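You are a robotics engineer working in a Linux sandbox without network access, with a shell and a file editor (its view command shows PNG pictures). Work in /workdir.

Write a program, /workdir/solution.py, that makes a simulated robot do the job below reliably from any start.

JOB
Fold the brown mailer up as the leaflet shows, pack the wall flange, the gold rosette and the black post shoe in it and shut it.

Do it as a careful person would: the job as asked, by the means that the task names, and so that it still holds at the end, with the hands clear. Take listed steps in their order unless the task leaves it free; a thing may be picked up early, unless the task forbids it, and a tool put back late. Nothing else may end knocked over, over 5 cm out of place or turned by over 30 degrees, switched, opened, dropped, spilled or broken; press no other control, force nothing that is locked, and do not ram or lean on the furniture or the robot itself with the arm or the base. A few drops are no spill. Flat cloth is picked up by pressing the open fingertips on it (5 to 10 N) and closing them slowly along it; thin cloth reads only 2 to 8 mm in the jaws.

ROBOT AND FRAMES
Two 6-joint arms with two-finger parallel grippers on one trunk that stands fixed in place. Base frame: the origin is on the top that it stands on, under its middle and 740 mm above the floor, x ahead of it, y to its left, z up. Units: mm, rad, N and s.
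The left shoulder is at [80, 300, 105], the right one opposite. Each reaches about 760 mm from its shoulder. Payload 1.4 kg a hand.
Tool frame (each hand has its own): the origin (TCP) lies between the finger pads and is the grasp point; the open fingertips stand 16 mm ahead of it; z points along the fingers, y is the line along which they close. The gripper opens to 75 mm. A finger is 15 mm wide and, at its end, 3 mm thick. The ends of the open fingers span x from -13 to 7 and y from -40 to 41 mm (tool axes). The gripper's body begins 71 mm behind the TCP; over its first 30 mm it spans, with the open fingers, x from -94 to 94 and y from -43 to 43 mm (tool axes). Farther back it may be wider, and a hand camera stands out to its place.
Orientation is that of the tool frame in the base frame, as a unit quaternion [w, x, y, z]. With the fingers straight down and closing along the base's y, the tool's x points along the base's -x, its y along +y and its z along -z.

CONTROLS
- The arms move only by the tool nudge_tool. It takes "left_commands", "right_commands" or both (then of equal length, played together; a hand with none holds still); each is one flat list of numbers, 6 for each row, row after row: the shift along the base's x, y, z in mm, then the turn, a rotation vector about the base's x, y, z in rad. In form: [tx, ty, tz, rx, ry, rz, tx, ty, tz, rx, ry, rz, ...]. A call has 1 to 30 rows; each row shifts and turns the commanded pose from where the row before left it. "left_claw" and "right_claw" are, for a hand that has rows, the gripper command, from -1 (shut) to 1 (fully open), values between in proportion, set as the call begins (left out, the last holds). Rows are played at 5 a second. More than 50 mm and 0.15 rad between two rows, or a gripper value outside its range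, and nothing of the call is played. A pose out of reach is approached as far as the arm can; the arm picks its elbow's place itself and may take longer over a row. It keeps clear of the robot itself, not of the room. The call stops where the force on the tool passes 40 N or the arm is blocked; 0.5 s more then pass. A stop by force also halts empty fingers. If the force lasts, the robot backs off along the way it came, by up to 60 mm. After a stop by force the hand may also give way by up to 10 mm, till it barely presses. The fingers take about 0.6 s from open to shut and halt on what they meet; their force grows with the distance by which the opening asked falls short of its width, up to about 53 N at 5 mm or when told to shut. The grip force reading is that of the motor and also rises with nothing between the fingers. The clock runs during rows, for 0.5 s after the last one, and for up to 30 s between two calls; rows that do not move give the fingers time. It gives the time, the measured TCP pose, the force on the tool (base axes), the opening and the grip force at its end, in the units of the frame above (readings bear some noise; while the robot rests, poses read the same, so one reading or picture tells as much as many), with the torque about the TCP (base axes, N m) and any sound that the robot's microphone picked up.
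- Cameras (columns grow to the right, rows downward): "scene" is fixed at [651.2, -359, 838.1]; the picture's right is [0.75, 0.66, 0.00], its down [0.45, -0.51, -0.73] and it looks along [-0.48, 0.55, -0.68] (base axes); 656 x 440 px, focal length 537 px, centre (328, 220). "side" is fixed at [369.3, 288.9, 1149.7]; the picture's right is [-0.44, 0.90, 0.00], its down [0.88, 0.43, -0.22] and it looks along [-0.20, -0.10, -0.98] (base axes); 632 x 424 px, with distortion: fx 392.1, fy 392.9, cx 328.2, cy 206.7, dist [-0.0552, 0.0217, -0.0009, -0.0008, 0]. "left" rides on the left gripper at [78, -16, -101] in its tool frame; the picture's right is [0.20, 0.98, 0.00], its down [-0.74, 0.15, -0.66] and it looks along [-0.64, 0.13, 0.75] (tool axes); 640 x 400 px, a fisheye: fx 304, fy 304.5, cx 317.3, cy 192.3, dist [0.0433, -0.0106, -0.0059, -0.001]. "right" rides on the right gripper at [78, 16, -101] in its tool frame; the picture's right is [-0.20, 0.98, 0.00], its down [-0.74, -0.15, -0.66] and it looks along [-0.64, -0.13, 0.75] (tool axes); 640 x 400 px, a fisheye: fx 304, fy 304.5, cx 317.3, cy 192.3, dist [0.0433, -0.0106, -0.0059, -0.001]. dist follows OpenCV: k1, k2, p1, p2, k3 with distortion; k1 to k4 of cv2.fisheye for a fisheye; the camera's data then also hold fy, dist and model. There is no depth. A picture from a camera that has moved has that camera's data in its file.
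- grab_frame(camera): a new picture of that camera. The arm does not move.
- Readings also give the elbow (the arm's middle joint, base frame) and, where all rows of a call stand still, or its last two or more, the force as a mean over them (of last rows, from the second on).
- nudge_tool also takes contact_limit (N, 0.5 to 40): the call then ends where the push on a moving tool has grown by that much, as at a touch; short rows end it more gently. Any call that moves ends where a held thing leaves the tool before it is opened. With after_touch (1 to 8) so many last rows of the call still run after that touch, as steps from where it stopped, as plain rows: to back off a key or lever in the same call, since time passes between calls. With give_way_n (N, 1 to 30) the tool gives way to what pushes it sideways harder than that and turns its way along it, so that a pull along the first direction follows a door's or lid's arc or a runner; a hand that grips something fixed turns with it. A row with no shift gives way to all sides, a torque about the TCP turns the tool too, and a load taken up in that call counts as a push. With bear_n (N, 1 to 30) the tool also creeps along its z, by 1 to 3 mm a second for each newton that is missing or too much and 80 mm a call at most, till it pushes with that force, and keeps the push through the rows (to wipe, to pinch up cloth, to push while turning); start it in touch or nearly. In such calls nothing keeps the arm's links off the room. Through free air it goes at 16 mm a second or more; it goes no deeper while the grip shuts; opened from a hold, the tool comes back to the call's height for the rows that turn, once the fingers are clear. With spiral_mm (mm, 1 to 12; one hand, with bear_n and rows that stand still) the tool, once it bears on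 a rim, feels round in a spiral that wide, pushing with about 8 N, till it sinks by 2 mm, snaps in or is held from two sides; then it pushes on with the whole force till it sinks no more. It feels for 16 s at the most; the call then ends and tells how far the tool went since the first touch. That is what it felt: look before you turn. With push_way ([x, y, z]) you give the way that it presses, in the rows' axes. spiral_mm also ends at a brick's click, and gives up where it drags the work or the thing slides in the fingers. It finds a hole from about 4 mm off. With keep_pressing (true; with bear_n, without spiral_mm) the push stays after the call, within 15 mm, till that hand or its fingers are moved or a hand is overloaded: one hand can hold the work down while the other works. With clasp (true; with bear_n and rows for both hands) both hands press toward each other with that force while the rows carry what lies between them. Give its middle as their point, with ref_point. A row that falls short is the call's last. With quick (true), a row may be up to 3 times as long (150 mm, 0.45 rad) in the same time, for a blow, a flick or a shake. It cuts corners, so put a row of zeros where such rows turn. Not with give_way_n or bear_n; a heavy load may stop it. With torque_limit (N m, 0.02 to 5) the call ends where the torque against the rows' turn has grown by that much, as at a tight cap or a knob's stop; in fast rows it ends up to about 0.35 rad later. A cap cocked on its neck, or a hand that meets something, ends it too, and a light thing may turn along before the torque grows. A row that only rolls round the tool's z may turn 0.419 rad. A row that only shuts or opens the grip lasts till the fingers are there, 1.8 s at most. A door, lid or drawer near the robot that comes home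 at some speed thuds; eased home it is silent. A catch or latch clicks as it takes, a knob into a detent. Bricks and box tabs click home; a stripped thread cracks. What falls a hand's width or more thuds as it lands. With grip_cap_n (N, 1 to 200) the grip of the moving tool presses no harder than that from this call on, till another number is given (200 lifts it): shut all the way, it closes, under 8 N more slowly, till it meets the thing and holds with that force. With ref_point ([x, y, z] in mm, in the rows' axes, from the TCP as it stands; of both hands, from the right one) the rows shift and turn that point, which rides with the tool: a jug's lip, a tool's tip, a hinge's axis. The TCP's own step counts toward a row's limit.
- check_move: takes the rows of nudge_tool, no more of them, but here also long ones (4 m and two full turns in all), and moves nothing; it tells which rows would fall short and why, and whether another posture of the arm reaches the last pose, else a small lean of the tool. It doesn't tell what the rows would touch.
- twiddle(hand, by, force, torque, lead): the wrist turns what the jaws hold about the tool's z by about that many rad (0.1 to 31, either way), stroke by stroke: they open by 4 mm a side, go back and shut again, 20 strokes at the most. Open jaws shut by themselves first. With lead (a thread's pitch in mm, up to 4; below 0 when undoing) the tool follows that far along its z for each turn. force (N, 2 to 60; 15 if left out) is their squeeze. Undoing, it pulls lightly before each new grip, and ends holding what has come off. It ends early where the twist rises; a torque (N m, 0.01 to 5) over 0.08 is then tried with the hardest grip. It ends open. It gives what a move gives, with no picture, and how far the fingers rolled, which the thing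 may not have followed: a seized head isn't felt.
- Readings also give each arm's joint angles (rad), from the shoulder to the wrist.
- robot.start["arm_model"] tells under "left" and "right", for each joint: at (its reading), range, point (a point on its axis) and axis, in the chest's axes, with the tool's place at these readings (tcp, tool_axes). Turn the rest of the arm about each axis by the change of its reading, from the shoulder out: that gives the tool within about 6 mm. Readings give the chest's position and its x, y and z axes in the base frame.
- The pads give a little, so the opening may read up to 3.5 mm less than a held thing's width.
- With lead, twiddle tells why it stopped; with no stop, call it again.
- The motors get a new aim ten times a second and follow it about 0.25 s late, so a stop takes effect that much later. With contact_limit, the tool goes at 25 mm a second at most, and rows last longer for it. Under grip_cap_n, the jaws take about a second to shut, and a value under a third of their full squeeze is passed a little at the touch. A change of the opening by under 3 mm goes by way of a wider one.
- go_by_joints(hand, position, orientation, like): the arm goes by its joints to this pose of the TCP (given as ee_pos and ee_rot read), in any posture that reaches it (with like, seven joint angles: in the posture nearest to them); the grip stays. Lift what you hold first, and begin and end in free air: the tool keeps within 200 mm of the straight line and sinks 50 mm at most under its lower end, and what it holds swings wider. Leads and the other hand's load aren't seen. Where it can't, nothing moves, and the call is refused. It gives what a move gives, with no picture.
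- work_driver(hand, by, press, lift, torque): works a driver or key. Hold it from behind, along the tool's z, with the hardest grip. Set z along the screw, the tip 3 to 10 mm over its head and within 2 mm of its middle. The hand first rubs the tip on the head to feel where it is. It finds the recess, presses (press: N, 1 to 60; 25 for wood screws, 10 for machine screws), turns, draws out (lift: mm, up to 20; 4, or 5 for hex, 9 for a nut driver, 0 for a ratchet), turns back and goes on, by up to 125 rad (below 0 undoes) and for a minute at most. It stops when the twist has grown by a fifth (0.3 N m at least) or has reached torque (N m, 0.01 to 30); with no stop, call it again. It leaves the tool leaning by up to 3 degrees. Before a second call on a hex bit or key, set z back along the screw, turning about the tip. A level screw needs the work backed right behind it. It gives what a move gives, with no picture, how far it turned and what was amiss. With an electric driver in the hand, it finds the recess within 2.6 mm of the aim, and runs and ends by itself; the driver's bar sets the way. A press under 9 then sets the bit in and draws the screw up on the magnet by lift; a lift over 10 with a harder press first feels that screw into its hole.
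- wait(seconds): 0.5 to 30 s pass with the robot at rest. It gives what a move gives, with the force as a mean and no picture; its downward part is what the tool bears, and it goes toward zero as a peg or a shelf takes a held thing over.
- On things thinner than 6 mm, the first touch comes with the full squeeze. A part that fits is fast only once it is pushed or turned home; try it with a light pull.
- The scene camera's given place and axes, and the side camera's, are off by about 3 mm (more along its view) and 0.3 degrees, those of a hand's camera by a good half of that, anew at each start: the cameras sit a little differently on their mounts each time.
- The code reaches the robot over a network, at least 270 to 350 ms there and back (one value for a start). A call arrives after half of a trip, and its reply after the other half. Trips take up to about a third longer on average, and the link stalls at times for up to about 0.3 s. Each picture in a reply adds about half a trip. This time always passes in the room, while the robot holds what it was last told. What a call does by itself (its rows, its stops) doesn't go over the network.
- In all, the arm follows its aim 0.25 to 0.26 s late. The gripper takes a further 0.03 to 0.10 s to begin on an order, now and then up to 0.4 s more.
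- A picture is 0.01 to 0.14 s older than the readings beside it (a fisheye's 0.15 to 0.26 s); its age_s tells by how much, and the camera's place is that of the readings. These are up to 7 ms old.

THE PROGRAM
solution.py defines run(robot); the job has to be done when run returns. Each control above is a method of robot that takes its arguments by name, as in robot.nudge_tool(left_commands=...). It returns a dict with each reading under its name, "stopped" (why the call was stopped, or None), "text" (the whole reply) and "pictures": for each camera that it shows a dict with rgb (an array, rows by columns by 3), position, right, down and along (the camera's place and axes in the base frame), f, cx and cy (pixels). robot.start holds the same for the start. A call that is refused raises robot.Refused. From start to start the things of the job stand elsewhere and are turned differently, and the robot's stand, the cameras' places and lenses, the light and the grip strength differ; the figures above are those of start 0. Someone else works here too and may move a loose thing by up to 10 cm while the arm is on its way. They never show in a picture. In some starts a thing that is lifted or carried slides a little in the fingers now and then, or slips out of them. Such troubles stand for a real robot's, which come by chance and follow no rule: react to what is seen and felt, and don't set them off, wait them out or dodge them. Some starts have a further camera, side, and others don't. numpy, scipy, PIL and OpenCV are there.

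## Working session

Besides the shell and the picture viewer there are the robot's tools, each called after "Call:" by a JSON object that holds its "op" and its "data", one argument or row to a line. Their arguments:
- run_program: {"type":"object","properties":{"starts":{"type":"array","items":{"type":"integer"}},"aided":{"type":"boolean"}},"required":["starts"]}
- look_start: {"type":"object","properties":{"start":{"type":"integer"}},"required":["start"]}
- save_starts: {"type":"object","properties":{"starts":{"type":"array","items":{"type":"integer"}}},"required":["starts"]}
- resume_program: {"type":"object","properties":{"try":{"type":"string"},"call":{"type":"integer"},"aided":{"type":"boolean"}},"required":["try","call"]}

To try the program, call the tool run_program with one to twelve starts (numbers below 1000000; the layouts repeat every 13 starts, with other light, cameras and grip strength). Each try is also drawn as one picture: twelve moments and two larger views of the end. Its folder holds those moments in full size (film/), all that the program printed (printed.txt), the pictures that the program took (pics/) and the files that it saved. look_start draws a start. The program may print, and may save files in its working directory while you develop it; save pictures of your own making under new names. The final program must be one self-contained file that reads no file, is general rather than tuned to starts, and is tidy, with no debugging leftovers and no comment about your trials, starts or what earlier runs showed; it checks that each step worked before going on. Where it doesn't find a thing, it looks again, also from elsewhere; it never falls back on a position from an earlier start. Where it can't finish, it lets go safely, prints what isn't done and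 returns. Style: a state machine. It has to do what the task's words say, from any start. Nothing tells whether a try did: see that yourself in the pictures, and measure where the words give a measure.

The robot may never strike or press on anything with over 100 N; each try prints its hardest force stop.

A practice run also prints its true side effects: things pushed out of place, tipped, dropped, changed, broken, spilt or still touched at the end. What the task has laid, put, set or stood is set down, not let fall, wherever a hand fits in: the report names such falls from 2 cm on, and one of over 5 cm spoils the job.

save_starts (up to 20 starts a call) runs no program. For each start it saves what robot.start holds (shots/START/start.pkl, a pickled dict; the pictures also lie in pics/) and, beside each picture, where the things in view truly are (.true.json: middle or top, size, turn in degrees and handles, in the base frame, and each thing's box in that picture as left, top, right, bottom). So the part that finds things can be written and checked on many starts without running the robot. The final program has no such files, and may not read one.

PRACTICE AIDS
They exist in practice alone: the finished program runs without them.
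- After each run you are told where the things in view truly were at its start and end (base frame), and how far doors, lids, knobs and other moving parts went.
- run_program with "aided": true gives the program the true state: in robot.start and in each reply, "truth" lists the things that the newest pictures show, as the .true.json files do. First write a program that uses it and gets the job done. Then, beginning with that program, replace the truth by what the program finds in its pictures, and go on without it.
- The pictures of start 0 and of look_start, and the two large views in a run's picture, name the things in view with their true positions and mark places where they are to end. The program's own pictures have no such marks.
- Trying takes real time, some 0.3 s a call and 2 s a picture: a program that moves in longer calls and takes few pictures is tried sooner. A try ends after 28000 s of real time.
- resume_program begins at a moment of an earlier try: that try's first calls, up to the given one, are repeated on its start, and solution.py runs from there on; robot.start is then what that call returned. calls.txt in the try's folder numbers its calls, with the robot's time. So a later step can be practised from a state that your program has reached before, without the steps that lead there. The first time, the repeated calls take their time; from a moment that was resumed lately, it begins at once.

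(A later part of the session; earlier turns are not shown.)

```bash
cd /workdir; sed -n 420,800p src/m6_ops.py
```

```text
        keys = [(side_hand(s, *at), at[4], {**upright, ("outer", s): outer, ("top", s): (slope - outer) / 2, ("inner", s): (slope - outer) / 2})
                for at, (outer, slope) in course]
        keys.append((side_hand(s, 82, 27, 4, tilt, 30) @ shift((0, 0, -70)), 30, keys[-1][2]))
        ways.append(stroke(hand, keys, side_wall(s), (90 - low - high) / 6, s=s, openings=[key[1] for key in keys]))
    holds = wall_holds(world, -s) if is_locked(world.angles, -s) else back_wall_ways(world, (-s,), (90,), ((36, 50), (33, 55)), 8)
    return Step("roll in a side wall", roll_in, [ways, holds], [{**upright, ("outer", s): a} for a in (15, 45)])


def roll_in(job, way, holder):
    """The long walls must stand within a few degrees of upright: else their ears hold the wall's top up."""
    body, world, hand, s, openings = job.body, job.world, way.hand, way.how["s"], way.how["openings"]
    if "name" in holder.how:
        lead(job, holder.hand, holder.how["name"], clasp(job, holder), {"back": 88.5}, press=6)
        job.undo.append(partial(ease_back_wall, job, holder))
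        job.eyes.tracker.loosen({"back": 4, "lid": 3, holder.how["name"]: 3})
    else:
        hold_down(job, holder)
    poses, clicks = approach(job, way, openings[0], slice(-1)), body.clicks
    legs = zip(openings[1:], [blend(a, b, 4) for a, b in zip(poses, poses[1:-1])])
    for opening, alike in itertools.groupby(legs, key=lambda leg: leg[0]):
        body.move(hand, *[pose for _, leg in alike for pose in leg], opening=opening * (opening > 10), step=20, grip_cap_n=60)
    for _ in range(4):
        if body.arms[hand].opening > 10.5:
            body.grip({hand: body.arms[hand].opening + 4})
            body.grip({hand: 0})
    astride, locked = poses[-2], press_home(body, hand, poses[-2], clicks)
    if locked:
        world.angles.update(dict.fromkeys(side_wall(s), 90.0), back=85.0)
        job.undo = [partial(withdraw, job, h) for h in (holder.hand, hand)]
    body.play({hand: [body.aim_for(hand, raised(astride, -9))]}, step=20)
    body.grip({hand: 30})
    back_off(job, hand, poses[-1] @ shift((0, 0, 75)), poses[-1])
    if not locked:
        world.angles.update({("outer", s): 52.0, ("top", s): 40.0, ("inner", s): 70.0})
        raise Setback("the tabs did not click home")
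    release(job, holder)


def press_home(body, hand, astride, clicks):
    """Bear on the wall's top with the palm while the pads lightly keep its tabs in line with their slots, then let it slip down.

    Tells whether the tabs have clicked since there were so many clicks."""
    force = 33.0

    def press(opening=None):
        aim = body.aim_for(hand, Push(raised(astride, -10), -force * EZ, (13, 0, -87)))
        body.play({hand: [aim] * 5}, opening and {hand: opening}, step=10)
        return force + (-4 if body.reply["stopped"] else np.clip(34 - norm(body.arms[hand].force), -3, 4))

    for grip in (10, 10, 16, 7, 10):
        body.move(hand, *[raised(astride, -3)] * 3, opening=15)
        body.grip({hand: 0}, grip)
        for opening in (None, None, None, 12.5):
            if body.clicks < clicks + 2:
                force = press(opening)
        if body.clicks >= clicks + 2:
            break
    press(14)
    return body.clicks > clicks


def hold_down(job, holder):
    job.body.move(holder.hand, Push(job.world.pose @ take_hold(job, holder), -10 * EZ))


def release(job, holder):
    """Take the load off a holding hand before it lets go."""
    job.body.play({holder.hand: [job.body.arms[holder.hand].q]})
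    let_go(job, holder.hand, holder.how["opening"])


def flap_steps(world):
    """The steps that may come next in folding up the front wall and the back ears."""
    angles, steps = world.angles, []
    flaps = [name for name in ("front", ("back ear", 1), ("back ear", -1)) if angles[name] < 79]
    for name in flaps[:1] if "front" in flaps and sliding_holds(world) else flaps:
        onward = dict(outcome=world.having({name: 88.0}), station=LID_STATION)
        if angles[name] < 42:
            steps.append(replace(prise_step(world, name), **onward))
        if angles[name] > 12:
            steps.append(replace(crease_step(world, name, 93 if name == "front" else 91), **onward))
    return steps


def ear_steps(world):
    """The steps that may come next in folding in the front ears and lifting the side flaps' ends off the table."""
    angles, sides = world.angles, [s for s in (1, -1) if not is_locked(world.angles, s)]
    if angles["front"] < 79 and all(angles["front ear", s] < 25 for s in (1, -1)):
        return [crease_step(world, "front", 93)]
    return ([front_ear_step(world, s, 90) for s in sides if angles["front ear", s] < 80]
            + [prise_step(world, ("inner", s)) for s in sides if flap_angle(angles, ("inner", s)) < 9 and angles["front ear", -s] >= 80])


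# ------------------------------------------------------------------------------------- packing

def round_part(heading, tilt):
    """The hand round a part that stands on the origin."""
    return hand_at(vec(0, 0, 2.5 + 7.5 * sin(abs(tilt))), EZ, vec(cos(heading), sin(heading), 0), tilt)


def pick_ways(world, name, tilt):
    """Ways to take a part from where it lies; their poses are given in the base frame."""
    ways = []
    for hand, heading in itertools.product(HANDS, range(0, 360, 15)):
        pose = shift(world.parts[name]) @ round_part(heading, tilt)
        centres, radii = hand_spheres(hand, 75)
        centres = carry(pose, centres)
        gaps = [cylinder_gap(centres, at, PARTS[other].width / 2, at[2] + PARTS[other].height) - radii
                for other, at in world.parts.items() if other != name]
        gap = min(np.min(gaps, initial=AMPLE), card_gap(world.angles, carry(inverse(world.pose), centres), radii))
        ways.append(Stroke(hand, np.array([raised(pose, 55), pose]), min(AMPLE, 8 + gap), dict(part=name)))
    return ways


def pack_step(planner, name):
    """Beside a side wall the hand leans inwards to fit, and the part comes down on its inner edge first."""
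    world, part, ways = planner.world, PARTS[name], []
    x, y = part.berth
    leaning = shift((x, y, CARD)) @ turn(EY, -15 * np.sign(x), (-np.sign(x) * part.width / 2, 0, 0))
    for tilt in 29 + 0.62 * y + np.arange(-9, 4, 3):
        picks = pick_ways(world, name, tilt)
        hands = [hand for hand in HANDS if planner.rate([[pick for pick in picks if pick.hand == hand]], np.zeros((1, 3)))[0][0] > 5]
        for hand, skew in itertools.product(hands, (-8, 0, 8)):
            pose = leaning @ round_part(skew - 90, tilt)
            keys = [(shift(offset) @ pose, part.width + 6, world.angles) for offset in ((0, -0.7 * (y + 15), 90), 40 * EZ, 0 * EZ)]
            ways.append(stroke(hand, keys, ("base",), part=name, tilt=tilt))
    return Step(f"pack the {name}", pack, [ways], [world.angles])


def pack(job, way):
    body, hand, name = job.body, way.hand, way.how["part"]
    pick_up(job, hand, name, way.how["tilt"])
    poses = approach(job, way, 75)
    check_load(job, hand, name)
    body.move(hand, poses[1], raised(poses[2], 8), step=25)
    body.move(hand, poses[2], raised(poses[2], -3), step=6)
    check_load(job, hand, name)
    body.arms[hand].loaded = False
    job.world.parts[name] = carry(job.world.pose, vec(*PARTS[name].berth, CARD)[None])[0]
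    body.grip({hand: PARTS[name].width + 6})
    body.move(hand, raised(poses[2], 10), poses[1], poses[0], step=25)


def pick_up(job, hand, name, tilt):
    body, world, planned = job.body, job.world, job.world.parts[name]
    picks = [pick for pick in pick_ways(world, name, tilt) if pick.hand == hand]
    poses = body.planner.rate([picks], np.zeros((1, 3)))[1][0][0].poses
    job.latest = (hand, poses[-1])
    body.travel(hand, poses[0], 75)
    job.eyes.confirm_part(hand, name)
    over, around = shift(world.parts[name] - planned) @ poses
    job.put_back = partial(put_back, job, hand, name, around)
    job.undo.append(job.put_back)
    body.move(hand, over, raised(around, 20), around, around, step=20)
    body.grip({hand: 0}, 20)
    body.squeeze(hand, 45)
    check_load(job, hand, name)
    body.arms[hand].loaded = True
    body.move(hand, raised(around, 10), over, step=20)
    check_load(job, hand, name)


def has_load(arm, name):
    return abs(arm.opening + 1.5 - PARTS[name].width) < 6


def check_load(job, hand, name):
    if not has_load(job.body.arms[hand], name):
        raise Setback(f"the {name} is not between the pads")


def put_back(job, hand, name, around):
    """Set a part that is still held down where it came from; one that is gone has to be found again."""
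    body, arm = job.body, job.body.arms[hand]
    if arm.loaded and has_load(arm, name):
        body.travel(hand, raised(around, 55))
        body.move(hand, raised(around, 10), around, raised(around, -2), step=12)
    elif job.world.holds(job.world.parts[name][None])[0] and not arm.loaded:
        return
    else:
        job.world.parts[name] = arm.pose[:3, 3] * (1, 1, 0)
    arm.loaded = False
    job.unsure.add(name)
    if norm(arm.pose[:3, 3] - around[:3, 3]) < 30:
        body.move(hand, around, around, raised(around, 55), opening=75, step=20)


# ------------------------------------------------------------------------------------ shutting

def lid_slope(angles):
    return 180 - angles["back"] - angles["lid"]


def sloping(angles, slope):
    return {**angles, "lid": 180 - angles["back"] - slope}


def flap_is_inside(angles):
    """Whether the tuck flap's tip is behind the front wall. Outside, it would spring well forward."""
    return carry(unfold(angles)["tuck"], vec(0, 301, 0)[None])[0, 1] > -78


def lid_flap_steps(world, name, last):
    """Take the tuck flap or a wing of the upright lid by its edge and break its crease, best with the mailer held."""
    if name == "tuck":
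        holds = [((32, s * 56), s * heading) for s in (1, -1) for heading in (70, 80, 90)]
    else:
        holds = [((38, name[1] * 3), -name[1] * heading) for heading in (25, 40, 55)]
    ways = []
    states = [world.having({name: a}) for a in np.linspace(world.angles[name], last, 5)]
    for hand, (spot, heading), side, lid in itertools.product(HANDS, holds, (1, -1), (0, -8)):
        course = states[:1] + [{**angles, "lid": angles["lid"] + lid} for angles in states[1:]]
        ways.append(clasping(hand, name, hold_on(name, spot, heading, side), course, penalty=-lid / 2,
                             last=last, lid=course[-1]["lid"]))
    step = Step(f"fold the {kind(name)}", fold_lid_flap, [ways], states, -15)
    return [replace(step, roles=[ways, wall_holds(world, 1) + wall_holds(world, -1)], worth=0), step]


def fold_lid_flap(job, way, holder=None):
    name, last, lid = way.how["name"], way.how["last"], job.world.angles["lid"]
    if holder:
        hold_down(job, holder)
    hold = clasp(job, way)
    lead(job, way.hand, name, hold, {name: last, "lid": way.how["lid"]}, press=3 if holder else 7)
    job.body.wait(5)
    lead(job, way.hand, name, hold, {name: set_after(last), "lid": lid}, press=2)
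    let_go(job, way.hand)
    if holder:
        release(job, holder)


def cupping(angles, name, spot, reach, opening, side, tilt, skew=0.0, gap=0.0):
    """The open hand round the outside of a crease: one fingertip on the flap, reach from the crease and at spot
    along it, the other a gap away from the flap's parent, skew farther along."""
    panel, poses, angle = PANELS[name], unfold(angles), angles[name]
    behind = np.sqrt((opening - 2) ** 2 - skew ** 2 - (reach * sin(angle) + gap) ** 2) - reach * cos(angle)
    root = panel.hinge + spot * panel.axis - CARD / 2 * EZ
    flap = carry(poses[name], np.array([root + reach * panel.out]))[0]
    parent = carry(poses[panel.parent], np.array([root + skew * panel.axis - behind * panel.out - gap * EZ]))[0]
    up = cross(flap - parent, poses[name][:3, :3] @ panel.axis)
    camera = cross(up, flap - parent)
    return hand_at((flap + parent) / 2, up / norm(up), side * camera / norm(camera), tilt) @ shift((-7.5 * np.sign(tilt), 0, 0))


def wings_step(world):
    """Each hand holds a wing in with one fingertip and brings the lid down with the other. Once the wings are
    between the walls, the hands roll up and take the lid so low that it cannot spring back far enough to free them."""
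    roles, first = [], lid_slope(world.angles)
    # the lid's slope, and where the front fingertip is: as on a wing at this angle, this far out and along
    course = [(slope, 96, 41, depth) for slope, depth in zip(np.linspace(first, 42, 4), np.linspace(12, 6, 4))]
    course += [(32, 72, 32, 6), (20, 58, 28, 6), (36, 58, 28, 6), (54, 58, 28, 6)]
    states = [sloping(world.having({("wing", s): 90 for s in (1, -1)}), slope) for slope, *_ in course]
    for hand, s in ((RIGHT, 1), (LEFT, -1)):
        name, ways = ("wing", s), []
        for tilt, (skew, opening) in itertools.product((30, 40, 50, 60), ((0, 49), (15, 52), (25, 55))):
            poses = [cupping({**angles, name: wing}, name, -s * depth, reach, opening, -s, tilt, -s * skew)
                     for angles, (_, wing, reach, depth) in zip(states, course)]
            first, last = (unfold(angles)["lid"][:3, :3] for angles in (states[0], states[-1]))
            keys = [(shift(first @ vec(s * out, 0, -back)) @ poses[0], opening, world.angles) for out, back in ((70, 12), (35, 10))]
            keys += [(shift(first @ vec(0, 0, -3)) @ poses[0], opening, states[0])]
            keys += [(pose, opening, angles) for pose, angles in zip(poses[1:], states[1:])]
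            keys += [(shift(last @ vec(s * out, 0, -15)) @ poses[-1], opening, states[-1]) for out in (10, 70)]
            ways.append(stroke(hand, keys, (name, "lid"), name=name, tilt=tilt, skew=skew, opening=opening))
        roles.append(ways)
    return Step("bring the wings in", bring_wings_in, roles, states)


def bring_wings_in(job, *ways):
    body = job.body
    for way in reversed(ways):
        approach(job, way, way.how["opening"])
    poses = {way.hand: job.world.pose @ way.poses for way in ways}
    body.move_both({hand: path[1:2] for hand, path in poses.items()})
    body.move_both({hand: [path[2]] * 4 + list(path[3:8]) for hand, path in poses.items()}, step=8)
    body.wait(5)
    body.move_both({hand: path[8:] for hand, path in poses.items()}, step=15)
    job.world.angles.update(sloping(job.world.angles, 52) | {("wing", s): 88.0 for s in (1, -1)})


def pinning_ways(world):
    """Ways to pin the mailer to the table with the shut fingertips on a side wall's top."""
    ways = []
    for (hand, s), lean, tilt in itertools.product(((RIGHT, 1), (LEFT, -1)), (30, 40), (0, 15)):
        pose = shift((0, -36, 0)) @ side_hand(s, 94, 75.5 + 7.5 * sin(tilt), lean, tilt, 0)
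        keys = [(shift((s * out, 0, up)) @ pose, 0, world.angles) for out, up in ((35, 45), (0, 0))]
        ways.append(stroke(hand, keys, [(part, s) for part in ("outer", "top", "inner", "wing", "front ear")],
                           tilt / 5 + lean / 10, press=(0, 16), s=s, lean=lean, tilt=tilt))
    return ways


def tuck_step(world):
    """The open hand cups the lid's front edge, folds the flap under and lowers its tip behind the front wall.
    Then the hand moves forward, and its rear finger presses the lid home. The lid draws the back wall upright."""
    first, back = lid_slope(world.angles), world.angles["back"]
    # the lid's slope, the back wall's and the flap's angles, the front fingertip's reach and the rear one's gap
    course = [(first, back, world.angles["tuck"], 48, 8), (min(first, 58), back, 80, 48, 9), (min(first, 56), back, 108, 48, 8),
              (41, 88, 109, 47, 2), (32, 89, 108, 45, 0), (25, 90, 104, 38, 0), (18, 90, 99, 26, 0)]
    states = [sloping(world.having({"back": wall, "tuck": flap}), slope) for slope, wall, flap, *_ in course]
    ways = []
    for (hand, s), spot, lean in itertools.product(((RIGHT, 1), (LEFT, -1)), (0, 15, 30), (35, 42, 50)):
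        poses = [cupping(angles, "tuck", s * spot, reach, 70, s, lean, gap=gap) for angles, (*_, reach, gap) in zip(states, course)]
        keys = [(raised(poses[0], height), 70, states[0]) for height in (45, 12)] + list(zip(poses[1:], [70] * 6, states[1:]))
        for slope, y in ((14, 192), (7, 205), (0, 205)):
            angles = sloping(world.having({"back": 89, "tuck": 85}), slope)
            rear = carry(unfold(angles)["lid"], vec(s * spot, y, 0)[None])[0]
            keys.append((hand_at(rear - 37 * EY, EZ, s * EX, lean) @ shift((-7.5, 0, 0)), 75, angles))
        ways.append(stroke(hand, keys, ("tuck", "lid"), spot / 10, spot=spot, lean=lean))
    return Step("tuck the flap in", tuck_in, [ways, pinning_ways(world)], states)


def pin(job, holder):
    """Pin the mailer down by a side wall; returns what lets go of it again."""
    body, hand = job.body, holder.hand
    beside, wall = approach(job, holder, 0)
    wall = raised(wall, body.touch_down(hand, wall))
    body.move(hand, Push(wall, -16 * EZ - 2 * holder.how["s"] * job.world.pose[:3, 0]), step=15)
    return partial(body.move, hand, wall, raised(wall, 8), beside, step=20)


def tuck_in(job, way, holder):
    body, hand = job.body, way.hand
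    unpin = pin(job, holder)
    poses = approach(job, way, 70)
    body.move(hand, poses[1])
    body.insist({hand: poses[2:8]})
    entered = (poses[7] - body.arms[hand].pose)[:3, 3] @ job.world.pose[:3, 1] < 6
    if entered:
        body.grip({hand: 75})
        body.move(hand, *[Push(pose, -force * EZ, (7.5, 37 * SIGN[hand], 0)) for pose, force in zip(poses[8:], (9, 8, 10))], step=8)
        body.wait(8)
    last = poses[-1] if entered else poses[7]
    body.move(hand, raised(last, 15), raised(last, 70), opening=75, step=15)
    unpin()
    if not entered:
        raise Setback("the flap did not get behind the front wall")
    job.world.angles.update(sloping(job.world.having({"back": 89.0}), 0), tuck=83.0)


def reopen_step(world):
    """Take the flap that has stayed outside and lift the lid by it, until the flap can pass over the front wall again."""
    first, ways = lid_slope(world.angles), []
    for hand, side, spot, heading, tuck in itertools.product(HANDS, (1, -1), (-50, 0, 50), range(-90, 91, 30), (0, 20, 35)):
        states = [sloping(world.having({"tuck": world.angles["tuck"] + share * tuck}), first + share * (64 - first))
                  for share in np.linspace(0, 1, 4)]
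        if abs(heading) < 70 or heading * spot > 0:
            ways.append(clasping(hand, "tuck", hold_on("tuck", (42, 1.15 * spot), heading, side), states, goal=states[-1]))
    return Step("lift the lid again", reopen, [ways, pinning_ways(world)], states)


def reopen(job, way, holder):
    unpin, angles, goal = pin(job, holder), job.world.angles, way.how["goal"]
    hold, tuck = clasp(job, way), angles["tuck"]
    lead(job, way.hand, "tuck", hold, {"lid": goal["lid"], "tuck": goal["tuck"]})
    job.body.wait(8)
    lead(job, way.hand, "tuck", hold, {"lid": goal["lid"] + 20, "tuck": tuck})
    let_go(job, way.hand)
    unpin()


def shut_step(world):
    """Press the lid down with the shut fingertips."""
    states = [sloping(world.angles, slope) for slope in (lid_slope(world.angles), 0)]
    ways = []
    for (hand, s), heading, tilt in itertools.product(((RIGHT, 1), (LEFT, -1)), range(0, 360, 45), (0, 15, 30)):
        poses = [hand_at(carry(unfold(angles)["lid"], vec(0, 215, 0)[None])[0] + 7.5 * sin(tilt) * EZ, EZ,
                         vec(cos(heading), sin(heading), 0), tilt) for angles in states]
        keys = [(backed(poses[0], 35), 0, states[0])] + list(zip(poses, (0, 0), states))
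        ways.append(stroke(hand, keys, ("tuck", "lid"), tilt / 10, press=(0, 5, 12), heading=heading, tilt=tilt))
    return Step("press the lid shut", shut, [ways], states)


def shut(job, way):
    body, hand = job.body, way.hand
    poses = approach(job, way, 0)
    body.move(hand, poses[1], Push(poses[2], -12 * EZ), step=10)
    body.wait(6)
    body.move(hand, poses[2], poses[1], poses[0], step=15)
    job.world.angles.update(sloping(job.world.angles, 0))
```

```bash
cd /workdir; cat src/m4_plan.py
```

```text
# ------------------------------------------------------------------------------------ planning

AMPLE = 25.0        # a margin (mm) beyond which more is no better
JOINT_EFFORT = vec(3, 3, 3, 2, 2, 1)
BASE_X = (40.0, 292.0)          # the mailer's base, and any card that is pressed on, is kept within this, on the table


@dataclass
class World:
    """What is known of the things of the job."""
    place: np.ndarray = None                    # the mailer's x, y and yaw
    angles: dict = field(default_factory=lambda: dict.fromkeys(HINGES, 0.0))
    board: np.ndarray = None                    # the board's pose, if it has been seen
    parts: dict = field(default_factory=dict)   # the middle of each part's underside, as last seen
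    free_x: tuple = (-190.0, 436.0)             # no leaflet stands between these

    @property
    def pose(self):
        return on_table(self.place)

    def holds(self, points):
        """Whether points are over the inside of the mailer."""
        return (np.abs(carry(inverse(self.pose), points)[..., :2]) < (88, 55)).all(-1)

    def spots(self, centre, reach, others):
        """Spots round centre on which a part may stand beside these others: on the table, on the board or in the mailer."""
        spots = centre * (1, 1, 0) + grid(*[np.arange(-half, half + 1, 6) for half in np.broadcast_to(reach, 2)], [0])
        on_board = self.board is None or block_gap(spots, self.board, BOARD / 2) < 0
        spots[:, 2] = np.where(self.holds(spots), CARD, BOARD[2] * on_board)
        for name in others:
            spots = spots[norm((spots - self.parts[name])[:, :2]) > 38]
        return spots

    def having(self, changes):
        return {**self.angles, **changes}

    def room_gap(self, points, board=True):
        """The gap between points and the things round the free middle of the table."""
        x, z = points[..., 0], points[..., 2]
        gap = 0.85 * (np.minimum(self.free_x[1] - x, x - self.free_x[0]) + 0.55 * z)
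        if board:
            gap = np.minimum(gap, z - 33 if self.board is None else block_gap(points, self.board, BOARD * (0.5, 0.5, 2.2)))
        return gap

    def head_room(self, places, angles):
        """How far the raised parts of the mailer, folded like this, are from everything at each of these places."""
        points = card_points(angles)
        points = carry(on_table(places), points[points[:, 2] > min(12, points[:, 2].max() - 1)])
        x, y, z = points[..., 0], points[..., 1], points[0, :, 2]
        pole = np.hypot(x, y) - np.interp(z, (48, 55, 85, 95), (48, 36, 36, 20))
        arms = np.hypot(x - 55, np.abs(y) - 300) - np.interp(z, (58, 75), (45, 62))
        return np.minimum.reduce([pole, arms, self.room_gap(points) + 5]).min(-1)

    def footing(self, places):
        """How far the base is inside the part of the table that is known to be there, at each of these places."""
        support = np.vstack([PANELS["base"].outline, (0, 56 + 50 * (self.angles["back"] < 30))])
        x = carry(on_table(places), np.c_[support, np.zeros(5)])[..., 0]
        return np.minimum(BASE_X[1] - x, x - BASE_X[0]).min(-1)

    def standing_room(self, places):
        """How freely the mailer stands at each of these places. With its back wall up, it must not overhang at all."""
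        return np.minimum.reduce([self.head_room(places, self.angles),
                                  self.room_gap(carry(on_table(places), card_points(self.angles))).min(-1) + 5,
                                  self.footing(places) + (AMPLE if self.angles["back"] < 30 else 10)])


@dataclass
class Stroke:
    """One hand's way of doing its share of a step: the key poses, in the mailer's axes."""
    hand: str
    poses: np.ndarray
    merit: float            # the margin to the card and the table, less what speaks against this way
    how: dict


def stroke(hand, keys, touched=(), penalty=0.0, **how):
    """keys: the hand's pose, its opening and the hinge angles at some moments of the stroke."""
    gap = AMPLE
    for pose, opening, angles in keys:
        centres, radii = hand_spheres(hand, opening)
        centres, n = carry(pose, centres), 2 * len(FINGER)
        gap = min(gap, 12 + 2 * card_gap(angles, centres[:n], radii[:n], touched),
                  8 + card_gap(angles, centres[n:], radii[n:]), 12 + 2 * (centres[:, 2] - radii).min())
    return Stroke(hand, np.array([key[0] for key in keys]), gap - penalty, how)


@dataclass
class Step:
    """Something to be done to the mailer: run(job, *strokes) does it, with one stroke out of each role."""
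    name: str
    run: callable
    roles: list
    sweep: list             # hinge angles that the mailer goes through
    worth: float = 0.0
    outcome: dict = None    # the hinge angles with which the mailer must then get on to the station
    station: tuple = None


class Planner:
    def __init__(self, arms, world):
        self.arms, self.world = arms, world
        self.shunned = []       # hands and last poses of strokes that have failed

    def margins(self, way, places):
        """The arm's least margin over a stroke at each place, and its guarded points where that is above zero."""
        margin = np.full(len(places), -99.0)
        poses = on_table(places)[:, None] @ way.poses
        q, slack = backward(way.hand, poses)
        near = np.flatnonzero(np.minimum(slack, joint_margin(q)).min(-1) > -4)
        q, slack = self.arms[way.hand].solve(poses[near])
        links = forward(way.hand, q)
        if "press" in way.how:
            q = q + joint_torques(links, -np.outer(way.how["press"], EZ), links.pose[..., :3, 3]) / STIFFNESS
            links, slack = forward(way.hand, q), np.minimum(slack, joint_margin(q))
        points = guarded_points(way.hand, links)
        margin[near] = np.minimum.reduce([3 * slack, body_gap(way.hand, links),
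                                          self.world.room_gap(points, "part" not in way.how).min(-1) + 10]).min(-1)
        if "footing" in way.how:
            margin = np.minimum(margin, 15 + 2 * (BASE_X[1] - carry(on_table(places), way.how["footing"][None])[:, 0, 0]))
        for hand, pose in self.shunned:
            if hand == way.hand:
                alike = norm((poses[:, -1] - pose)[:, :3].reshape(-1, 12) * np.tile((150, 150, 150, 1), 3)) < 35
                margin[alike] = np.minimum(margin[alike], AMPLE) - 8
        return margin, dict(zip(near, points.astype(np.float32)))

    def rate(self, roles, places):
        """For each place of the mailer, the best score and the strokes that reach it: a worker's, then a holder's."""
        scores, points, ways = [], [], []
        for role in roles:
            ways.append([way for way in role if way.merit > 0])
            rated = [self.margins(way, places) for way in ways[-1]]
            points.append([p for _, p in rated])
            scores.append(np.array([np.minimum(np.minimum(m, AMPLE), way.merit) + 0.1 * way.merit + 0.02 * np.minimum(m, 60)
                                    for way, (m, _) in zip(ways[-1], rated)]).reshape(-1, len(places)))
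        best, chosen = np.zeros(len(places)), [None] * len(places)
        if not all(ways):
            return best, chosen
        for i in np.flatnonzero(np.min([score.max(0) for score in scores], 0) > 0):
            ranks = [[k for k in np.argsort(-score[:, i]) if score[k, i] > 0] for score in scores]
            for k in ranks[0][:12]:
                own = scores[0][k, i]
                if own <= best[i]:
                    break
                if len(roles) == 1:
                    best[i], chosen[i] = own, [ways[0][k]]
                    continue
                helpers = [m for m in ranks[1] if ways[1][m].hand != ways[0][k].hand][:30]
                if helpers:
                    worker, holders = points[0][k][i], np.array([points[1][m][i][-1:] for m in helpers])
                    uncrossed = SIGN[ways[0][k].hand] * (worker[..., 0, 1] - holders[..., 0, 1]) - 50
                    apart = np.minimum(arms_gap(worker, holders) + 12, uncrossed).min(-1)
                    team = np.minimum(np.minimum(own, scores[1][helpers, i]), apart) + 0.01 * np.minimum(apart, 80)
                    if team.max() > best[i]:
                        best[i], chosen[i] = team.max(), [ways[0][k], ways[1][helpers[team.argmax()]]]
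        return best, chosen

    def choose(self, steps, slide=True, mesh=1.0):
        """The best of these steps at the best place: the step, its strokes and the slides that lead there."""
        floor = Floor(self, sliding_holds(self.world) if slide else [], mesh=mesh)
        cells = np.argwhere((floor.effort < 1e5) & ((floor.room > 5) | (floor.effort == 0)))
        best, onward = (-np.inf, None, None, []), {}
        for step in steps:
            effort = floor.effort + (155 if step.station is None else 45) * (floor.effort > 0)
            effort = effort + 400 * (self.world.angles["back"] > 30) * (self.world.footing(floor.grid) < -10)
            if step.station is not None:
                key = tuple(step.outcome.values())
                if key not in onward:
                    later = replace(self.world, angles=step.outcome)
                    onward[key] = np.minimum(Floor(Planner(self.arms, later), sliding_holds(later), step.station).effort, 250)
                effort = effort + onward[key]
            effort = effort[tuple(cells.T)]
            for batch in np.split(np.argsort(effort), range(1, len(cells), 150)):
                batch = batch[22 + step.worth - 0.08 * effort[batch] > best[0]]
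                if not len(batch):
                    break
                places = floor.grid[tuple(cells[batch].T)]
                room = np.min([self.world.head_room(places, angles) for angles in step.sweep], 0)
                batch, places, room = batch[room > 3], places[room > 3], room[room > 3]
                if len(batch):
                    scores, chosen = self.rate(step.roles, places)
                    scores = np.minimum(scores, room + 10)
                    values = np.where(scores > 5, np.minimum(scores, 20 + scores / 15) + step.worth - 0.08 * effort[batch], -np.inf)
                    if values.max() > best[0]:
                        best = (values.max(), step, chosen[values.argmax()], floor.legs(tuple(cells[batch[values.argmax()]])))
        return self.choose(steps, slide, 0.5) if best[1] is None and floor.holds and mesh == 1 else best[1:]

    def way_to(self, station):
        """The slides that bring the mailer as near to a station as there is room for; none if it is about there."""
        def distance(places):
            off = places - station
            return norm(np.stack([off[..., 0], 0.6 * off[..., 1], 2 * wrap(off[..., 2])], -1))

        floor = Floor(self, sliding_holds(self.world))
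        cost = distance(floor.grid) + 0.05 * floor.effort + 4 * np.maximum(15 - floor.room, 0) + 10 * (floor.effort > 0)
        cell = np.unravel_index(cost.argmin(), cost.shape)
        legs = floor.legs(cell)
        if legs and distance(floor.grid[cell]) < 28 and self.world.standing_room(vec(*station)[None])[0] > 12:
            legs[-1] = (legs[-1][0], np.vstack([legs[-1][1], station]))
        return legs

    def free_margin(self, hand, q, card=True):
        """The margin of the arm at these joint angles to everything that it should not touch."""
        arm, other = self.arms[hand], self.arms[OTHER[hand]]
        read = forward(hand, q)
        centres, radii = arm_spheres(hand, arm.links(q), arm.opening, arm.loaded)
        outreach = cross(read.points[4] - read.points[0], read.axes[1])[..., 2]
        gaps = [3 * joint_margin(q) + 5, body_gap(hand, read) + 5, outreach - 60, 93 - np.abs(np.degrees(q[..., 4]) - 90),
                arms_gap(guarded_points(hand, read), guarded_points(other.hand, forward(other.hand, other.q))) + 5,
                (self.world.room_gap(centres) - radii).min(-1), (centres[..., 2] - radii).min(-1) - 15]
        if card and self.world.place is not None:
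            local = (centres - self.world.pose[:3, 3]) @ self.world.pose[:3, :3]
            gaps.append(card_gap(self.world.angles, local, radii) - 8)
        return np.minimum.reduce(gaps)

    def vantage(self, hand, mount, points, unlike=(), steep=25):
        """A pose of the hand from which its camera, at mount, has a good view of points, unlike those at other joint angles."""
        arm, rng = self.arms[hand], np.random.default_rng(len(unlike))
        heading, slope, roll = np.radians(rng.uniform((0, steep, -70), (360, 85, 70), (6000, 3))).T
        axes = rotation(EZ, heading) @ rotation(EX, -np.pi / 2 - slope) @ rotation(EZ, roll)
        eye = points.mean(0) + rng.normal(0, 35, (6000, 3)) - rng.uniform(220, 420, (6000, 1)) * axes[..., 2]
        cameras = frame(axes @ rotation(EX, -0.25), eye)
        q, margin = arm.solve(cameras @ inverse(mount))
        q, cameras = (values[(margin > 6) & (np.abs(q[:, 0]) < 1.4)] for values in (q, cameras))
        local = carry(inverse(cameras), points)
        side, up = np.degrees(np.arctan2(local[..., :2], local[..., 2:])).T
        value = ((np.abs(side) < 52) & (up > -34) & (up < 8)).mean(0) * (300 / norm(local).mean(-1)) ** 0.5
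        value = value * np.minimum(0.2 - cameras[:, 2, 2], 1) - 0.015 * norm((q - arm.q) * JOINT_EFFORT)
        if len(unlike):
            value += 0.25 * np.minimum(norm(q[:, None] - np.array(unlike)).min(-1), 1.5)
        for batch in np.array_split(np.argsort(-value), len(value) // 60 + 1):
            free = batch[self.free_margin(hand, q[batch]) > 18] if len(batch) else []
            if len(free):
                return arm.links(q[free[0]]).pose
        return None

    def route(self, hand, goal):
        """Joint angles to pass through on a short, free way to goal."""
        arm, start = self.arms[hand], self.arms[hand].q
        ends = np.minimum(self.free_margin(hand, np.array([start, goal])) - 2, AMPLE)

        def rating(stops):
            legs = np.concatenate([along(a, b, np.arange(1, 15) / 14) for a, b in zip(stops, stops[1:])], -2)
            travelled = np.cumsum(norm(np.diff(legs, axis=-2, prepend=start + 0 * legs[..., :1, :]) * JOINT_EFFORT), -1)
            wanted = np.minimum(np.minimum(ends[0] + 30 * travelled, ends[1] + 30 * (travelled[..., -1:] - travelled)), 18)
            lack = np.maximum(wanted - self.free_margin(hand, legs), 0).max(-1)
            return -lack * np.minimum(0.3 + lack / 10, 1.5) - travelled[..., -1]

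        def exits(q, other):
            """Joint angles near one end of the way: with the hand drawn up, back or in, or the whole arm lifted."""
            links = arm.links(q)
            back, inward = -links.pose[:3, 2], -cross(links.axes[1], EZ)
            offsets = [far * way / norm(way) for way in (EZ, back, EZ + back, EZ + inward) for far in (50, 120)]
            near, margin = arm.solve(shift(offsets) @ links.pose)
            lifts = [vec(0, -up, -up * fold, up * fold, 0, 0) for up in (0.15, 0.3, 0.5) for fold in (0, 0.7)]
            return np.vstack([near[margin > 0], q + lifts, q + (other - q) / 3])

        rng = np.random.default_rng(0)
        best, stops = rating([start, goal]), []
        direct = norm((goal - start) * JOINT_EFFORT)
        for spread in (0, 0.12, 0.25, 0.15, 0.08, 0.15, 0.08):
            if best > -1.2 * direct - 1.2:
                break
            if spread:
                centre = stops or [start + (goal - start) / 3, goal - (goal - start) / 3]
                vias = [c + rng.normal(0, spread, (120, 6)) * (rng.random((120, 1)) < 0.7) for c in centre]
            else:
                vias = np.array(list(itertools.product(exits(start, goal), exits(goal, start)))).swapaxes(0, 1)
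            ratings = rating([start + 0 * vias[0], *vias, goal + 0 * vias[0]])
            if ratings.max() > best:
                best, stops = ratings.max(), [via[ratings.argmax()] for via in vias]
        return stops + [goal]


class Floor:
    """The places to which the mailer can be slid by the given holds, and the effort of getting there from origin."""
    REGRIP = 14.0

    def __init__(self, planner, holds, origin=None, mesh=1.0):
        world = planner.world
        spans = ((100, 270, 18 * mesh), (-330, 330, 33 * mesh))
        axes = [now + step * np.arange(min(np.ceil((low - now) / step), 0), max((high - now) // step, 0) + 1)
                for now, (low, high, step) in zip(world.place[:2], spans)] + [world.place[2] + np.arange(0, 360, 12 * mesh)]
        self.grid = np.stack(np.meshgrid(*axes, indexing="ij"), -1)
        self.holds = [hold for hold in holds if hold.merit > 0]
        places = self.grid.reshape(-1, 3)
        self.room = world.standing_room(places).reshape(self.grid.shape[:3])
        off = self.grid - (world.place if origin is None else origin)
        off = norm(off[..., :2]) + np.abs(wrap(off[..., 2])) + (0 if origin is None else 100 * (self.room < 5))
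        self.start = np.unravel_index(off.argmin(), off.shape)
        free = np.flatnonzero(self.room > min(4, self.room[self.start] - 1))
        margin = np.full((len(self.holds), len(places)), -99.0)
        for row, hold in zip(margin, self.holds):
            row[free] = np.minimum(planner.margins(hold, places[free])[0], hold.merit + 8)
        margin = margin.reshape(-1, *self.room.shape)
        self.toll = np.where(margin > 3, mesh * (0.4 * np.maximum(20 - margin, 0) + 0.3 * np.maximum(15 - self.room, 0)), 1e6)
        self.moves = [(m, mesh * norm(vec(*m) * (0.5, 0.9, 1))) for m in itertools.product((-1, 0, 1), repeat=3) if any(m)]
        self.cost = np.full(margin.shape, 1e6)
        self.effort = np.full(self.room.shape, 1e6)
        self.effort[self.start] = 0
        for _ in range(120):
            cost = np.minimum(self.cost, self.effort + self.REGRIP + 3 * self.toll)
            padded = np.pad(np.pad(cost, ((0, 0), (1, 1), (1, 1), (0, 0)), constant_values=1e6), ((0, 0),) * 3 + ((1, 1),), "wrap")
            for (i, j, k), length in self.moves:
                beside = padded[:, 1 + i:, 1 + j:, 1 + k:][:, :cost.shape[1], :cost.shape[2], :cost.shape[3]]
                cost = np.minimum(cost, beside + length + self.toll)
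            if not self.holds or (cost >= self.cost).all():
                break
            self.cost, self.effort = cost, np.minimum(self.effort, cost.min(0))

    def legs(self, goal):
        """The holds, each with its list of places, that take the mailer to the grid's cell goal."""
        legs, cell = [], goal
        while cell != self.start:
            h = self.cost[(slice(None), *cell)].argmin()
            cost, path = self.cost[h], [cell]
            while cost[cell] < self.effort[cell] + self.REGRIP + 3 * self.toll[h][cell] - 1e-6:
                cells = [((cell[0] + i, cell[1] + j, (cell[2] + k) % cost.shape[2]), length) for (i, j, k), length in self.moves
                         if 0 <= cell[0] + i < cost.shape[0] and 0 <= cell[1] + j < cost.shape[1]]
                cell = min(cells, key=lambda c: cost[c[0]] + c[1])[0]
                path.insert(0, cell)
            legs.insert(0, (self.holds[h], np.array([self.grid[c] for c in path])))
        return legs
```

```bash
cd /workdir; cat src/m5_body.py src/m5_eyes.py
```

```text
# -------------------------------------------------------------------------------------- motion

MOST_LEAD = vec(5, 5, 4, 2.2, 1.6, 0.5) * 1000 / STIFFNESS      # about 10 N at the fingertips


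@dataclass
class Push:
    """A pose to be kept while the hand pushes with a force, at a point given in its own axes."""
    pose: np.ndarray
    force: np.ndarray
    at: tuple = (0, 0, 0)


class Body:
    """Moves the arms through true poses and keeps their readings."""

    def __init__(self, robot, world):
        self.robot = robot
        self.arms = {hand: Arm(hand) for hand in HANDS}
        self.planner = Planner(self.arms, world)
        self.reply = None
        self.clicks = 0
        self.read(robot.start)
        for arm in self.arms.values():
            arm.aim = arm.q

    def read(self, reply):
        self.reply = reply
        self.clicks += str(reply.get("heard")).count("click")
        for hand, arm in self.arms.items():
            w, x, y, z = reply[hand + "_ee_rot"]
            tcp = frame(Rotation.from_quat([x, y, z, w]).as_matrix(), reply[hand + "_ee_pos"])
            finer, joints = backward(hand, tcp @ TCP_TO_TIPS)[0], np.delete(reply[hand + "_joint angles"], 2)
            arm.q = finer if norm(finer - joints) < 0.05 else joints
            arm.opening = reply[hand + "_gripper_width"]
            arm.force = np.array(reply[hand + "_ft_force"])

    def wait(self, seconds):
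        self.read(self.robot.wait(seconds=seconds))

    def aim_for(self, hand, target):
        """The soft joints push as hard as their aim lies beyond where they are."""
        pose = target.pose if isinstance(target, Push) else target
        q, margin = self.arms[hand].solve(pose)
        if margin < -4:
            raise Setback("a pose is out of reach")
        if isinstance(target, Push):
            links = self.arms[hand].links(q)
            q = q + joint_torques(links, target.force, carry(pose, np.array([target.at]))[0]) / STIFFNESS
        return np.clip(q, JOINT_LOW + 0.003, JOINT_HIGH - 0.003)

    def play(self, aims, openings=None, step=45.0, patience=3, **options):
        """Take the arms through lists of joint angles; tells whether they got through.

        They go on past a row that falls a little short, and past a stop for something that left fingers meant to be empty."""
        rows = self.divide(aims, step)
        for first in range(0, len(rows[next(iter(rows))]) - 1, 30):
            call = dict(options)
            for h, path in rows.items():
                call[h + "_commands"] = self.commands(h, path[first:first + 31]).ravel().tolist()
                self.arms[h].aim = path[first:first + 31][-1]
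                if openings and h in openings:
                    call[h + "_claw"] = float(np.clip(openings[h] / 37.5 - 1, -1, 1))
            self.read(self.robot.nudge_tool(**call))
            stopped, short = self.reply["stopped"], self.shortfalls()
            if not stopped and not short:
                continue
            rest = {}
            if stopped:
                row = re.search(r"row (\d+)", stopped)
                row, harmless = (int(row[1]), "left the tool" in stopped) if row else (0, False)
                harmless = harmless and not any(self.arms[h].loaded for h in aims)
                rest = {h: [arm.aim] for h, arm in self.arms.items() if norm(arm.aim - arm.q) > 0.03}
                for arm in self.arms.values():
                    arm.aim = arm.q
            else:
                row, harmless = min(row for row, _ in short.values()), max(gap for _, gap in short.values()) < 15
                for h, path in rows.items():
                    leg = path[first + row - 1:first + row + 1]
                    length = self.commands(h, leg).reshape(2, 3)
                    share = short.get(h, (0, 0))[1] / (norm(length) @ (1, 150) + 1e-6)
                    self.arms[h].aim = leg[1] + min(share, 1) * (leg[0] - leg[1])
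                row += 1
            rest.update({h: path[min(first + row, len(path) - 1):] for h, path in rows.items()})
            finished = not stopped and first + row >= len(rows[next(iter(rows))])
            return harmless and (finished or patience > 0 and self.play(rest, None, step, patience - 1, **options))
        return True

    def divide(self, aims, step):
        """Rows of joint angles, as many for one hand as for the other, that lead from the present aims through these."""
        count = max(len(path) for path in aims.values())
        paths = {h: np.array([self.arms[h].aim, *path] + [path[-1]] * (count - len(path))) for h, path in aims.items()}
        rows = {h: [path[0]] for h, path in paths.items()}
        for i in range(count):
            for parts in itertools.count(1):
                legs = {h: along(path[i], path[i + 1], np.arange(parts + 1) / parts) for h, path in paths.items()}
                steps = np.vstack([self.commands(h, leg) for h, leg in legs.items()])
                if norm(steps[:, :3]).max() < step and norm(steps[:, 3:]).max() < 0.14 * min(1, 0.3 + step / 45):
                    break
            for h, leg in legs.items():
                rows[h] += list(leg[1:])
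        return {h: np.array(path) for h, path in rows.items()}

    def shortfalls(self):
        """For each hand that the last call did not take all the way: the row that ended it, and about how far it fell short."""
        short = {}
        for key, text in self.reply.items():
            if "out of reach" in key:
                row, gap = re.search(r"row (\d+)", text), re.search(r"short by ([\d.]+) mm and ([\d.]+) rad", text)
                short[LEFT if LEFT in key else RIGHT] = (int(row[1]) if row else 1, float(gap[1]) + 150 * float(gap[2]) if gap else 50)
        return short

    @staticmethod
    def commands(hand, q):
        tcp = forward(hand, q).pose @ inverse(TCP_TO_TIPS)
        spin = rotvec(tcp[1:, :3, :3] @ np.swapaxes(tcp[:-1, :3, :3], 1, 2))
        return np.hstack([np.diff(tcp[:, :3, 3], axis=0), spin])

    def move_both(self, targets, openings=None, **options):
        aims = {hand: [self.aim_for(hand, t) for t in path] for hand, path in targets.items()}
        if not self.play(aims, openings, **options):
            goals = {hand: path[-1].pose if isinstance(path[-1], Push) else path[-1] for hand, path in targets.items()}
            if self.reply["stopped"] or any(norm((self.arms[hand].pose - goal)[:3, 3]) > 10 for hand, goal in goals.items()):
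                raise Setback("a move was stopped")

    def move(self, hand, *targets, opening=None, **options):
        self.move_both({hand: targets}, None if opening is None else {hand: opening}, **options)

    def insist(self, paths, tries=3):
        """Take the hands through poses against card that resists: the aims go on by as much as the hands fall short."""
        leads = {hand: np.zeros(6) for hand in paths}
        for poses in zip(*paths.values()):
            goals = {hand: self.aim_for(hand, pose) for hand, pose in zip(paths, poses)}
            for _ in range(tries):
                if not self.play({hand: [np.clip(goal + leads[hand], JOINT_LOW + 0.003, JOINT_HIGH - 0.003)] * 2
                                  for hand, goal in goals.items()}, step=10):
                    raise Setback("a move was stopped")
                for hand, goal in goals.items():
                    leads[hand] = np.clip(leads[hand] + 1.2 * (goal - self.arms[hand].q), -MOST_LEAD, MOST_LEAD)
                if all(norm((self.arms[hand].pose - pose)[:3, 3]) < 2.5 for hand, pose in zip(paths, poses)):
                    break

    def grip(self, openings, force=60):
        """Set the fingers of the hands named and give them time."""
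        self.play({hand: [self.arms[hand].aim] * 3 for hand in openings}, openings, grip_cap_n=force)

    def squeeze(self, hand, force=60):
        """Shut the fingers on what is between them, and once more if the motor does not take up the force."""
        self.grip({hand: 0}, force)
        if self.reply[hand + "_grip_force"] < 0.6 * min(force, 45):
            self.grip({hand: self.arms[hand].opening + 4}, force)
            self.grip({hand: 0}, force)

    def touch_down(self, hand, pose):
        """Lower the fingertips lightly onto what is expected at pose; returns how much higher they came to rest."""
        self.move(hand, raised(pose, 8), raised(pose, -7), step=12)
        return self.arms[hand].pose[2, 3] - pose[2, 3] - 0.5

    def travel(self, hand, pose, opening=None):
        """Go round whatever is in the way to a pose in free air."""
        arm, goal = self.arms[hand], self.aim_for(hand, pose)
        if not self.play({hand: self.planner.route(hand, goal)}, None if opening is None or arm.loaded else {hand: opening}):
            raise Setback("the arm was stopped on its way")
        if np.abs(arm.q - goal).max() > 0.022:       # an earlier stop has shifted the aim
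            arm.aim = arm.q
            self.play({hand: [goal]})

    def can_reach(self, hand, targets):
        """Asks the controller whether it would take the arm through these targets, or very nearly."""
        aims = np.array([self.arms[hand].aim] + [self.aim_for(hand, target) for target in targets])
        text = self.robot.check_move(**{hand + "_commands": self.commands(hand, aims).ravel().tolist()})["text"]
        rows, gap = re.search(r"fall short: row ([\d, ]+)", text), re.search(r"short by ([\d.]+) mm", text)
        return "fall short" not in text or bool(rows and gap and "," not in rows[1] and float(gap[1]) < 5)

    def park(self, hand):
        heading = vec(cos(28), SIGN[hand] * sin(28), 0)
        rest = hand_at(vec(60, 300 * SIGN[hand], 150) + 300 * heading, EZ, -heading, 25)
        if norm(self.arms[hand].pose[:3, 3] - rest[:3, 3]) > 40:
            self.travel(hand, rest)


# ------------------------------------------------------------------------------------- looking

ANYWHERE = grid(range(40, 300, 16), range(-330, 331, 16), range(0, 360, 6))        # places of the mailer
NEARBY = grid(range(-132, 133, 12), range(-132, 133, 12), range(-60, 61, 6))
TABLE_MIDDLE, TABLE_REACH = vec(180, 0, 0), (240, 760)
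TOUR = grid((230, 20), (560, 280, -280, -560), [0])[[0, 4, 1, 3, 7, 2]]
SURE = 0.5      # a part that fits this well is taken to be there


class Eyes:
    """Takes pictures and brings the world up to date with them."""

    def __init__(self, body, world):
        self.body, self.world = body, world
        pictures = body.robot.start["pictures"]
        self.cameras = {name: Camera(name, body.arms.get(name)) for name in pictures}
        self.mounts = {hand: View(self.cameras[hand], pictures[hand], body.arms).mount for hand in HANDS}
        self.tracker = None

    def view(self, name):
        return View(self.cameras[name], self.body.robot.grab_frame(camera=name)["pictures"][name], self.body.arms)

    def fixed_views(self):
        return [self.view(name) for name in self.cameras if name not in HANDS]

    def view_of(self, hand, points, unlike=(), steep=25):
        """Take the hand to where its camera sees these points well; returns the view from there in a list, if it got there."""
        others = [view.q for view in unlike if view.camera.name == hand]
        pose = self.body.planner.vantage(hand, self.mounts[hand], points, others, steep)
        if pose is not None:
            with suppress(Setback):
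                self.body.travel(hand, pose, 75)
                self.body.wait(0.5)
                return [self.view(hand)]
        return []

    def mailer_points(self):
        return carry(self.world.pose, card_points(self.world.angles))

    def survey(self, with_hands):
        """Find the flat blank, and learn from it how the arms and cameras truly stand."""
        tracker = self.tracker = Tracker(self.world, list(self.cameras.values()))
        self.world.place = None
        views = self.fixed_views()
        for hand in HANDS if with_hands else ():
            views += self.view_of(hand, TABLE_MIDDLE + 200 * RING)
            self.body.park(hand)
        self.world.place = TABLE_MIDDLE
        if not tracker.update(views, {}, ANYWHERE):
            self.world.place = None
            raise Setback("the mailer is not to be seen")
        for hand in HANDS:
            taken, fitted = [], 0
            for _ in range(5):
                for view in self.view_of(hand, self.mailer_points(), taken):
                    taken.append(view)
                    if not fitted:
                        tracker.align_wrist(view)
                    fitted += tracker.update([view], {})
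            self.body.park(hand)
            if fitted < 3 or not tracker.update(self.fixed_views(), {}):
                raise Setback("the mailer did not lie still for the survey")

    def look(self, hands, ranges):
        """Find the mailer again after these hands have worked on it; ranges tell what has become of some of its hinges."""
        world, tracker, ranges = self.world, self.tracker, dict(ranges)
        raised_lid = world.angles["back"] > 10
        tracker.loosen({name: 10 if name in ranges else 3 if name == "lid" and raised_lid else 2 if abs(world.angles[name]) > 5 else 0.7
                        for name in free_hinges(world.angles)})
        tracker.loosen({"place": (5, 5, 2.5), **{arm: Arm.drift for arm in self.body.arms.values()}})
        views, taken, found = [self.view(hand) for hand in hands], [], False
        for hand in (hands[0], hands[0], OTHER[hands[0]]):
            fresh = self.view_of(hand, self.mailer_points(), taken)
            views, taken = views + fresh + (self.fixed_views() if ranges or taken or not fresh else []), taken + fresh
            if tracker.update(views, ranges) or (not found and self.find_again(views + self.fixed_views(), ranges)):
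                views, found = [], True
                if not ranges:
                    return
            ranges = {name: (low - 10, high + 10) for name, (low, high) in ranges.items()}
        if not found:
            raise Unseen("the mailer cannot be made out")

    def find_again(self, views, ranges):
        self.tracker.loosen({"place": (20, 20, 6)})
        return self.tracker.update(views, ranges, self.world.place + NEARBY)

    def confirm(self, hand):
        """A last look before a stroke, since the mailer may have been moved while the hand was on its way."""
        tracker, views = self.tracker, [self.view(hand)]
        tracker.loosen({"place": (1.5, 1.5, 0.5), self.body.arms[hand]: Arm.drift})
        tracker.loosen({name: 1.0 for name in free_hinges(self.world.angles) if abs(self.world.angles[name]) > 5 or name == "lid"})
        if tracker.support(views)[0] < 40 or not tracker.update(views, {}):
            views += self.fixed_views()
            if tracker.support(views)[0] > 60 and not tracker.update(views, {}):
                raise Setback("the mailer is not where it was")

    def confirm_part(self, hand, name):
        """The same for a part."""
        planned = self.world.parts[name]
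        spot, fit = find_part([self.view(hand)], name, planned + grid(range(-12, 13, 4), range(-12, 13, 4), [0]))
        self.world.parts[name] = spot
        if fit < SURE - 0.05 or norm(spot - planned) > 16:
            raise Lost(name)

    def find_parts(self, names):
        """Look for parts from close by: where they were, where the fixed cameras suggest, and then all over the table.

        The flange comes last, since the others are as round as it and it has no colour of its own."""
        world, missing, taken = self.world, [name for name in (ROSETTE, SHOE, FLANGE) if name in names], []

        def search(views, name, centre, reach):
            return find_part(views, name, world.spots(centre, reach, set(world.parts) - set(missing)))

        def guesses():
            yield from [world.parts[name] for name in missing if name in world.parts]
            views = self.fixed_views()
            for _ in range(3):
                yield search(views, missing[0], TABLE_MIDDLE, TABLE_REACH)[0]
            yield from TOUR

        for guess in guesses():
            hand = LEFT if guess[1] > 0 else RIGHT
            self.body.park(OTHER[hand])
            for view in self.view_of(hand, guess + 120 * RING, taken, 55):
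                taken.append(view)
                for name in list(missing):
                    spot, fit = search([view], name, guess, 200)
                    if fit < SURE + 0.05:
                        break
                    world.parts[name] = spot
                    missing.remove(name)
            if not missing:
                return
        raise GiveUp("not to be found: the " + ", the ".join(missing))

    def sees_packed(self, hand, name):
        """Whether a part shows in the mailer."""
        world, views = self.world, [self.view(hand)]
        spots = world.spots(world.pose[:3, 3], 90, set(PARTS) - {name})
        spots = spots[world.holds(spots)]
        for tries in itertools.count():
            if find_part(views[-1:], name, spots)[1] > SURE - 0.05:
                return True
            if tries == 2:
                return False
            views += self.view_of(hand, spots[::20], views, 70)
```

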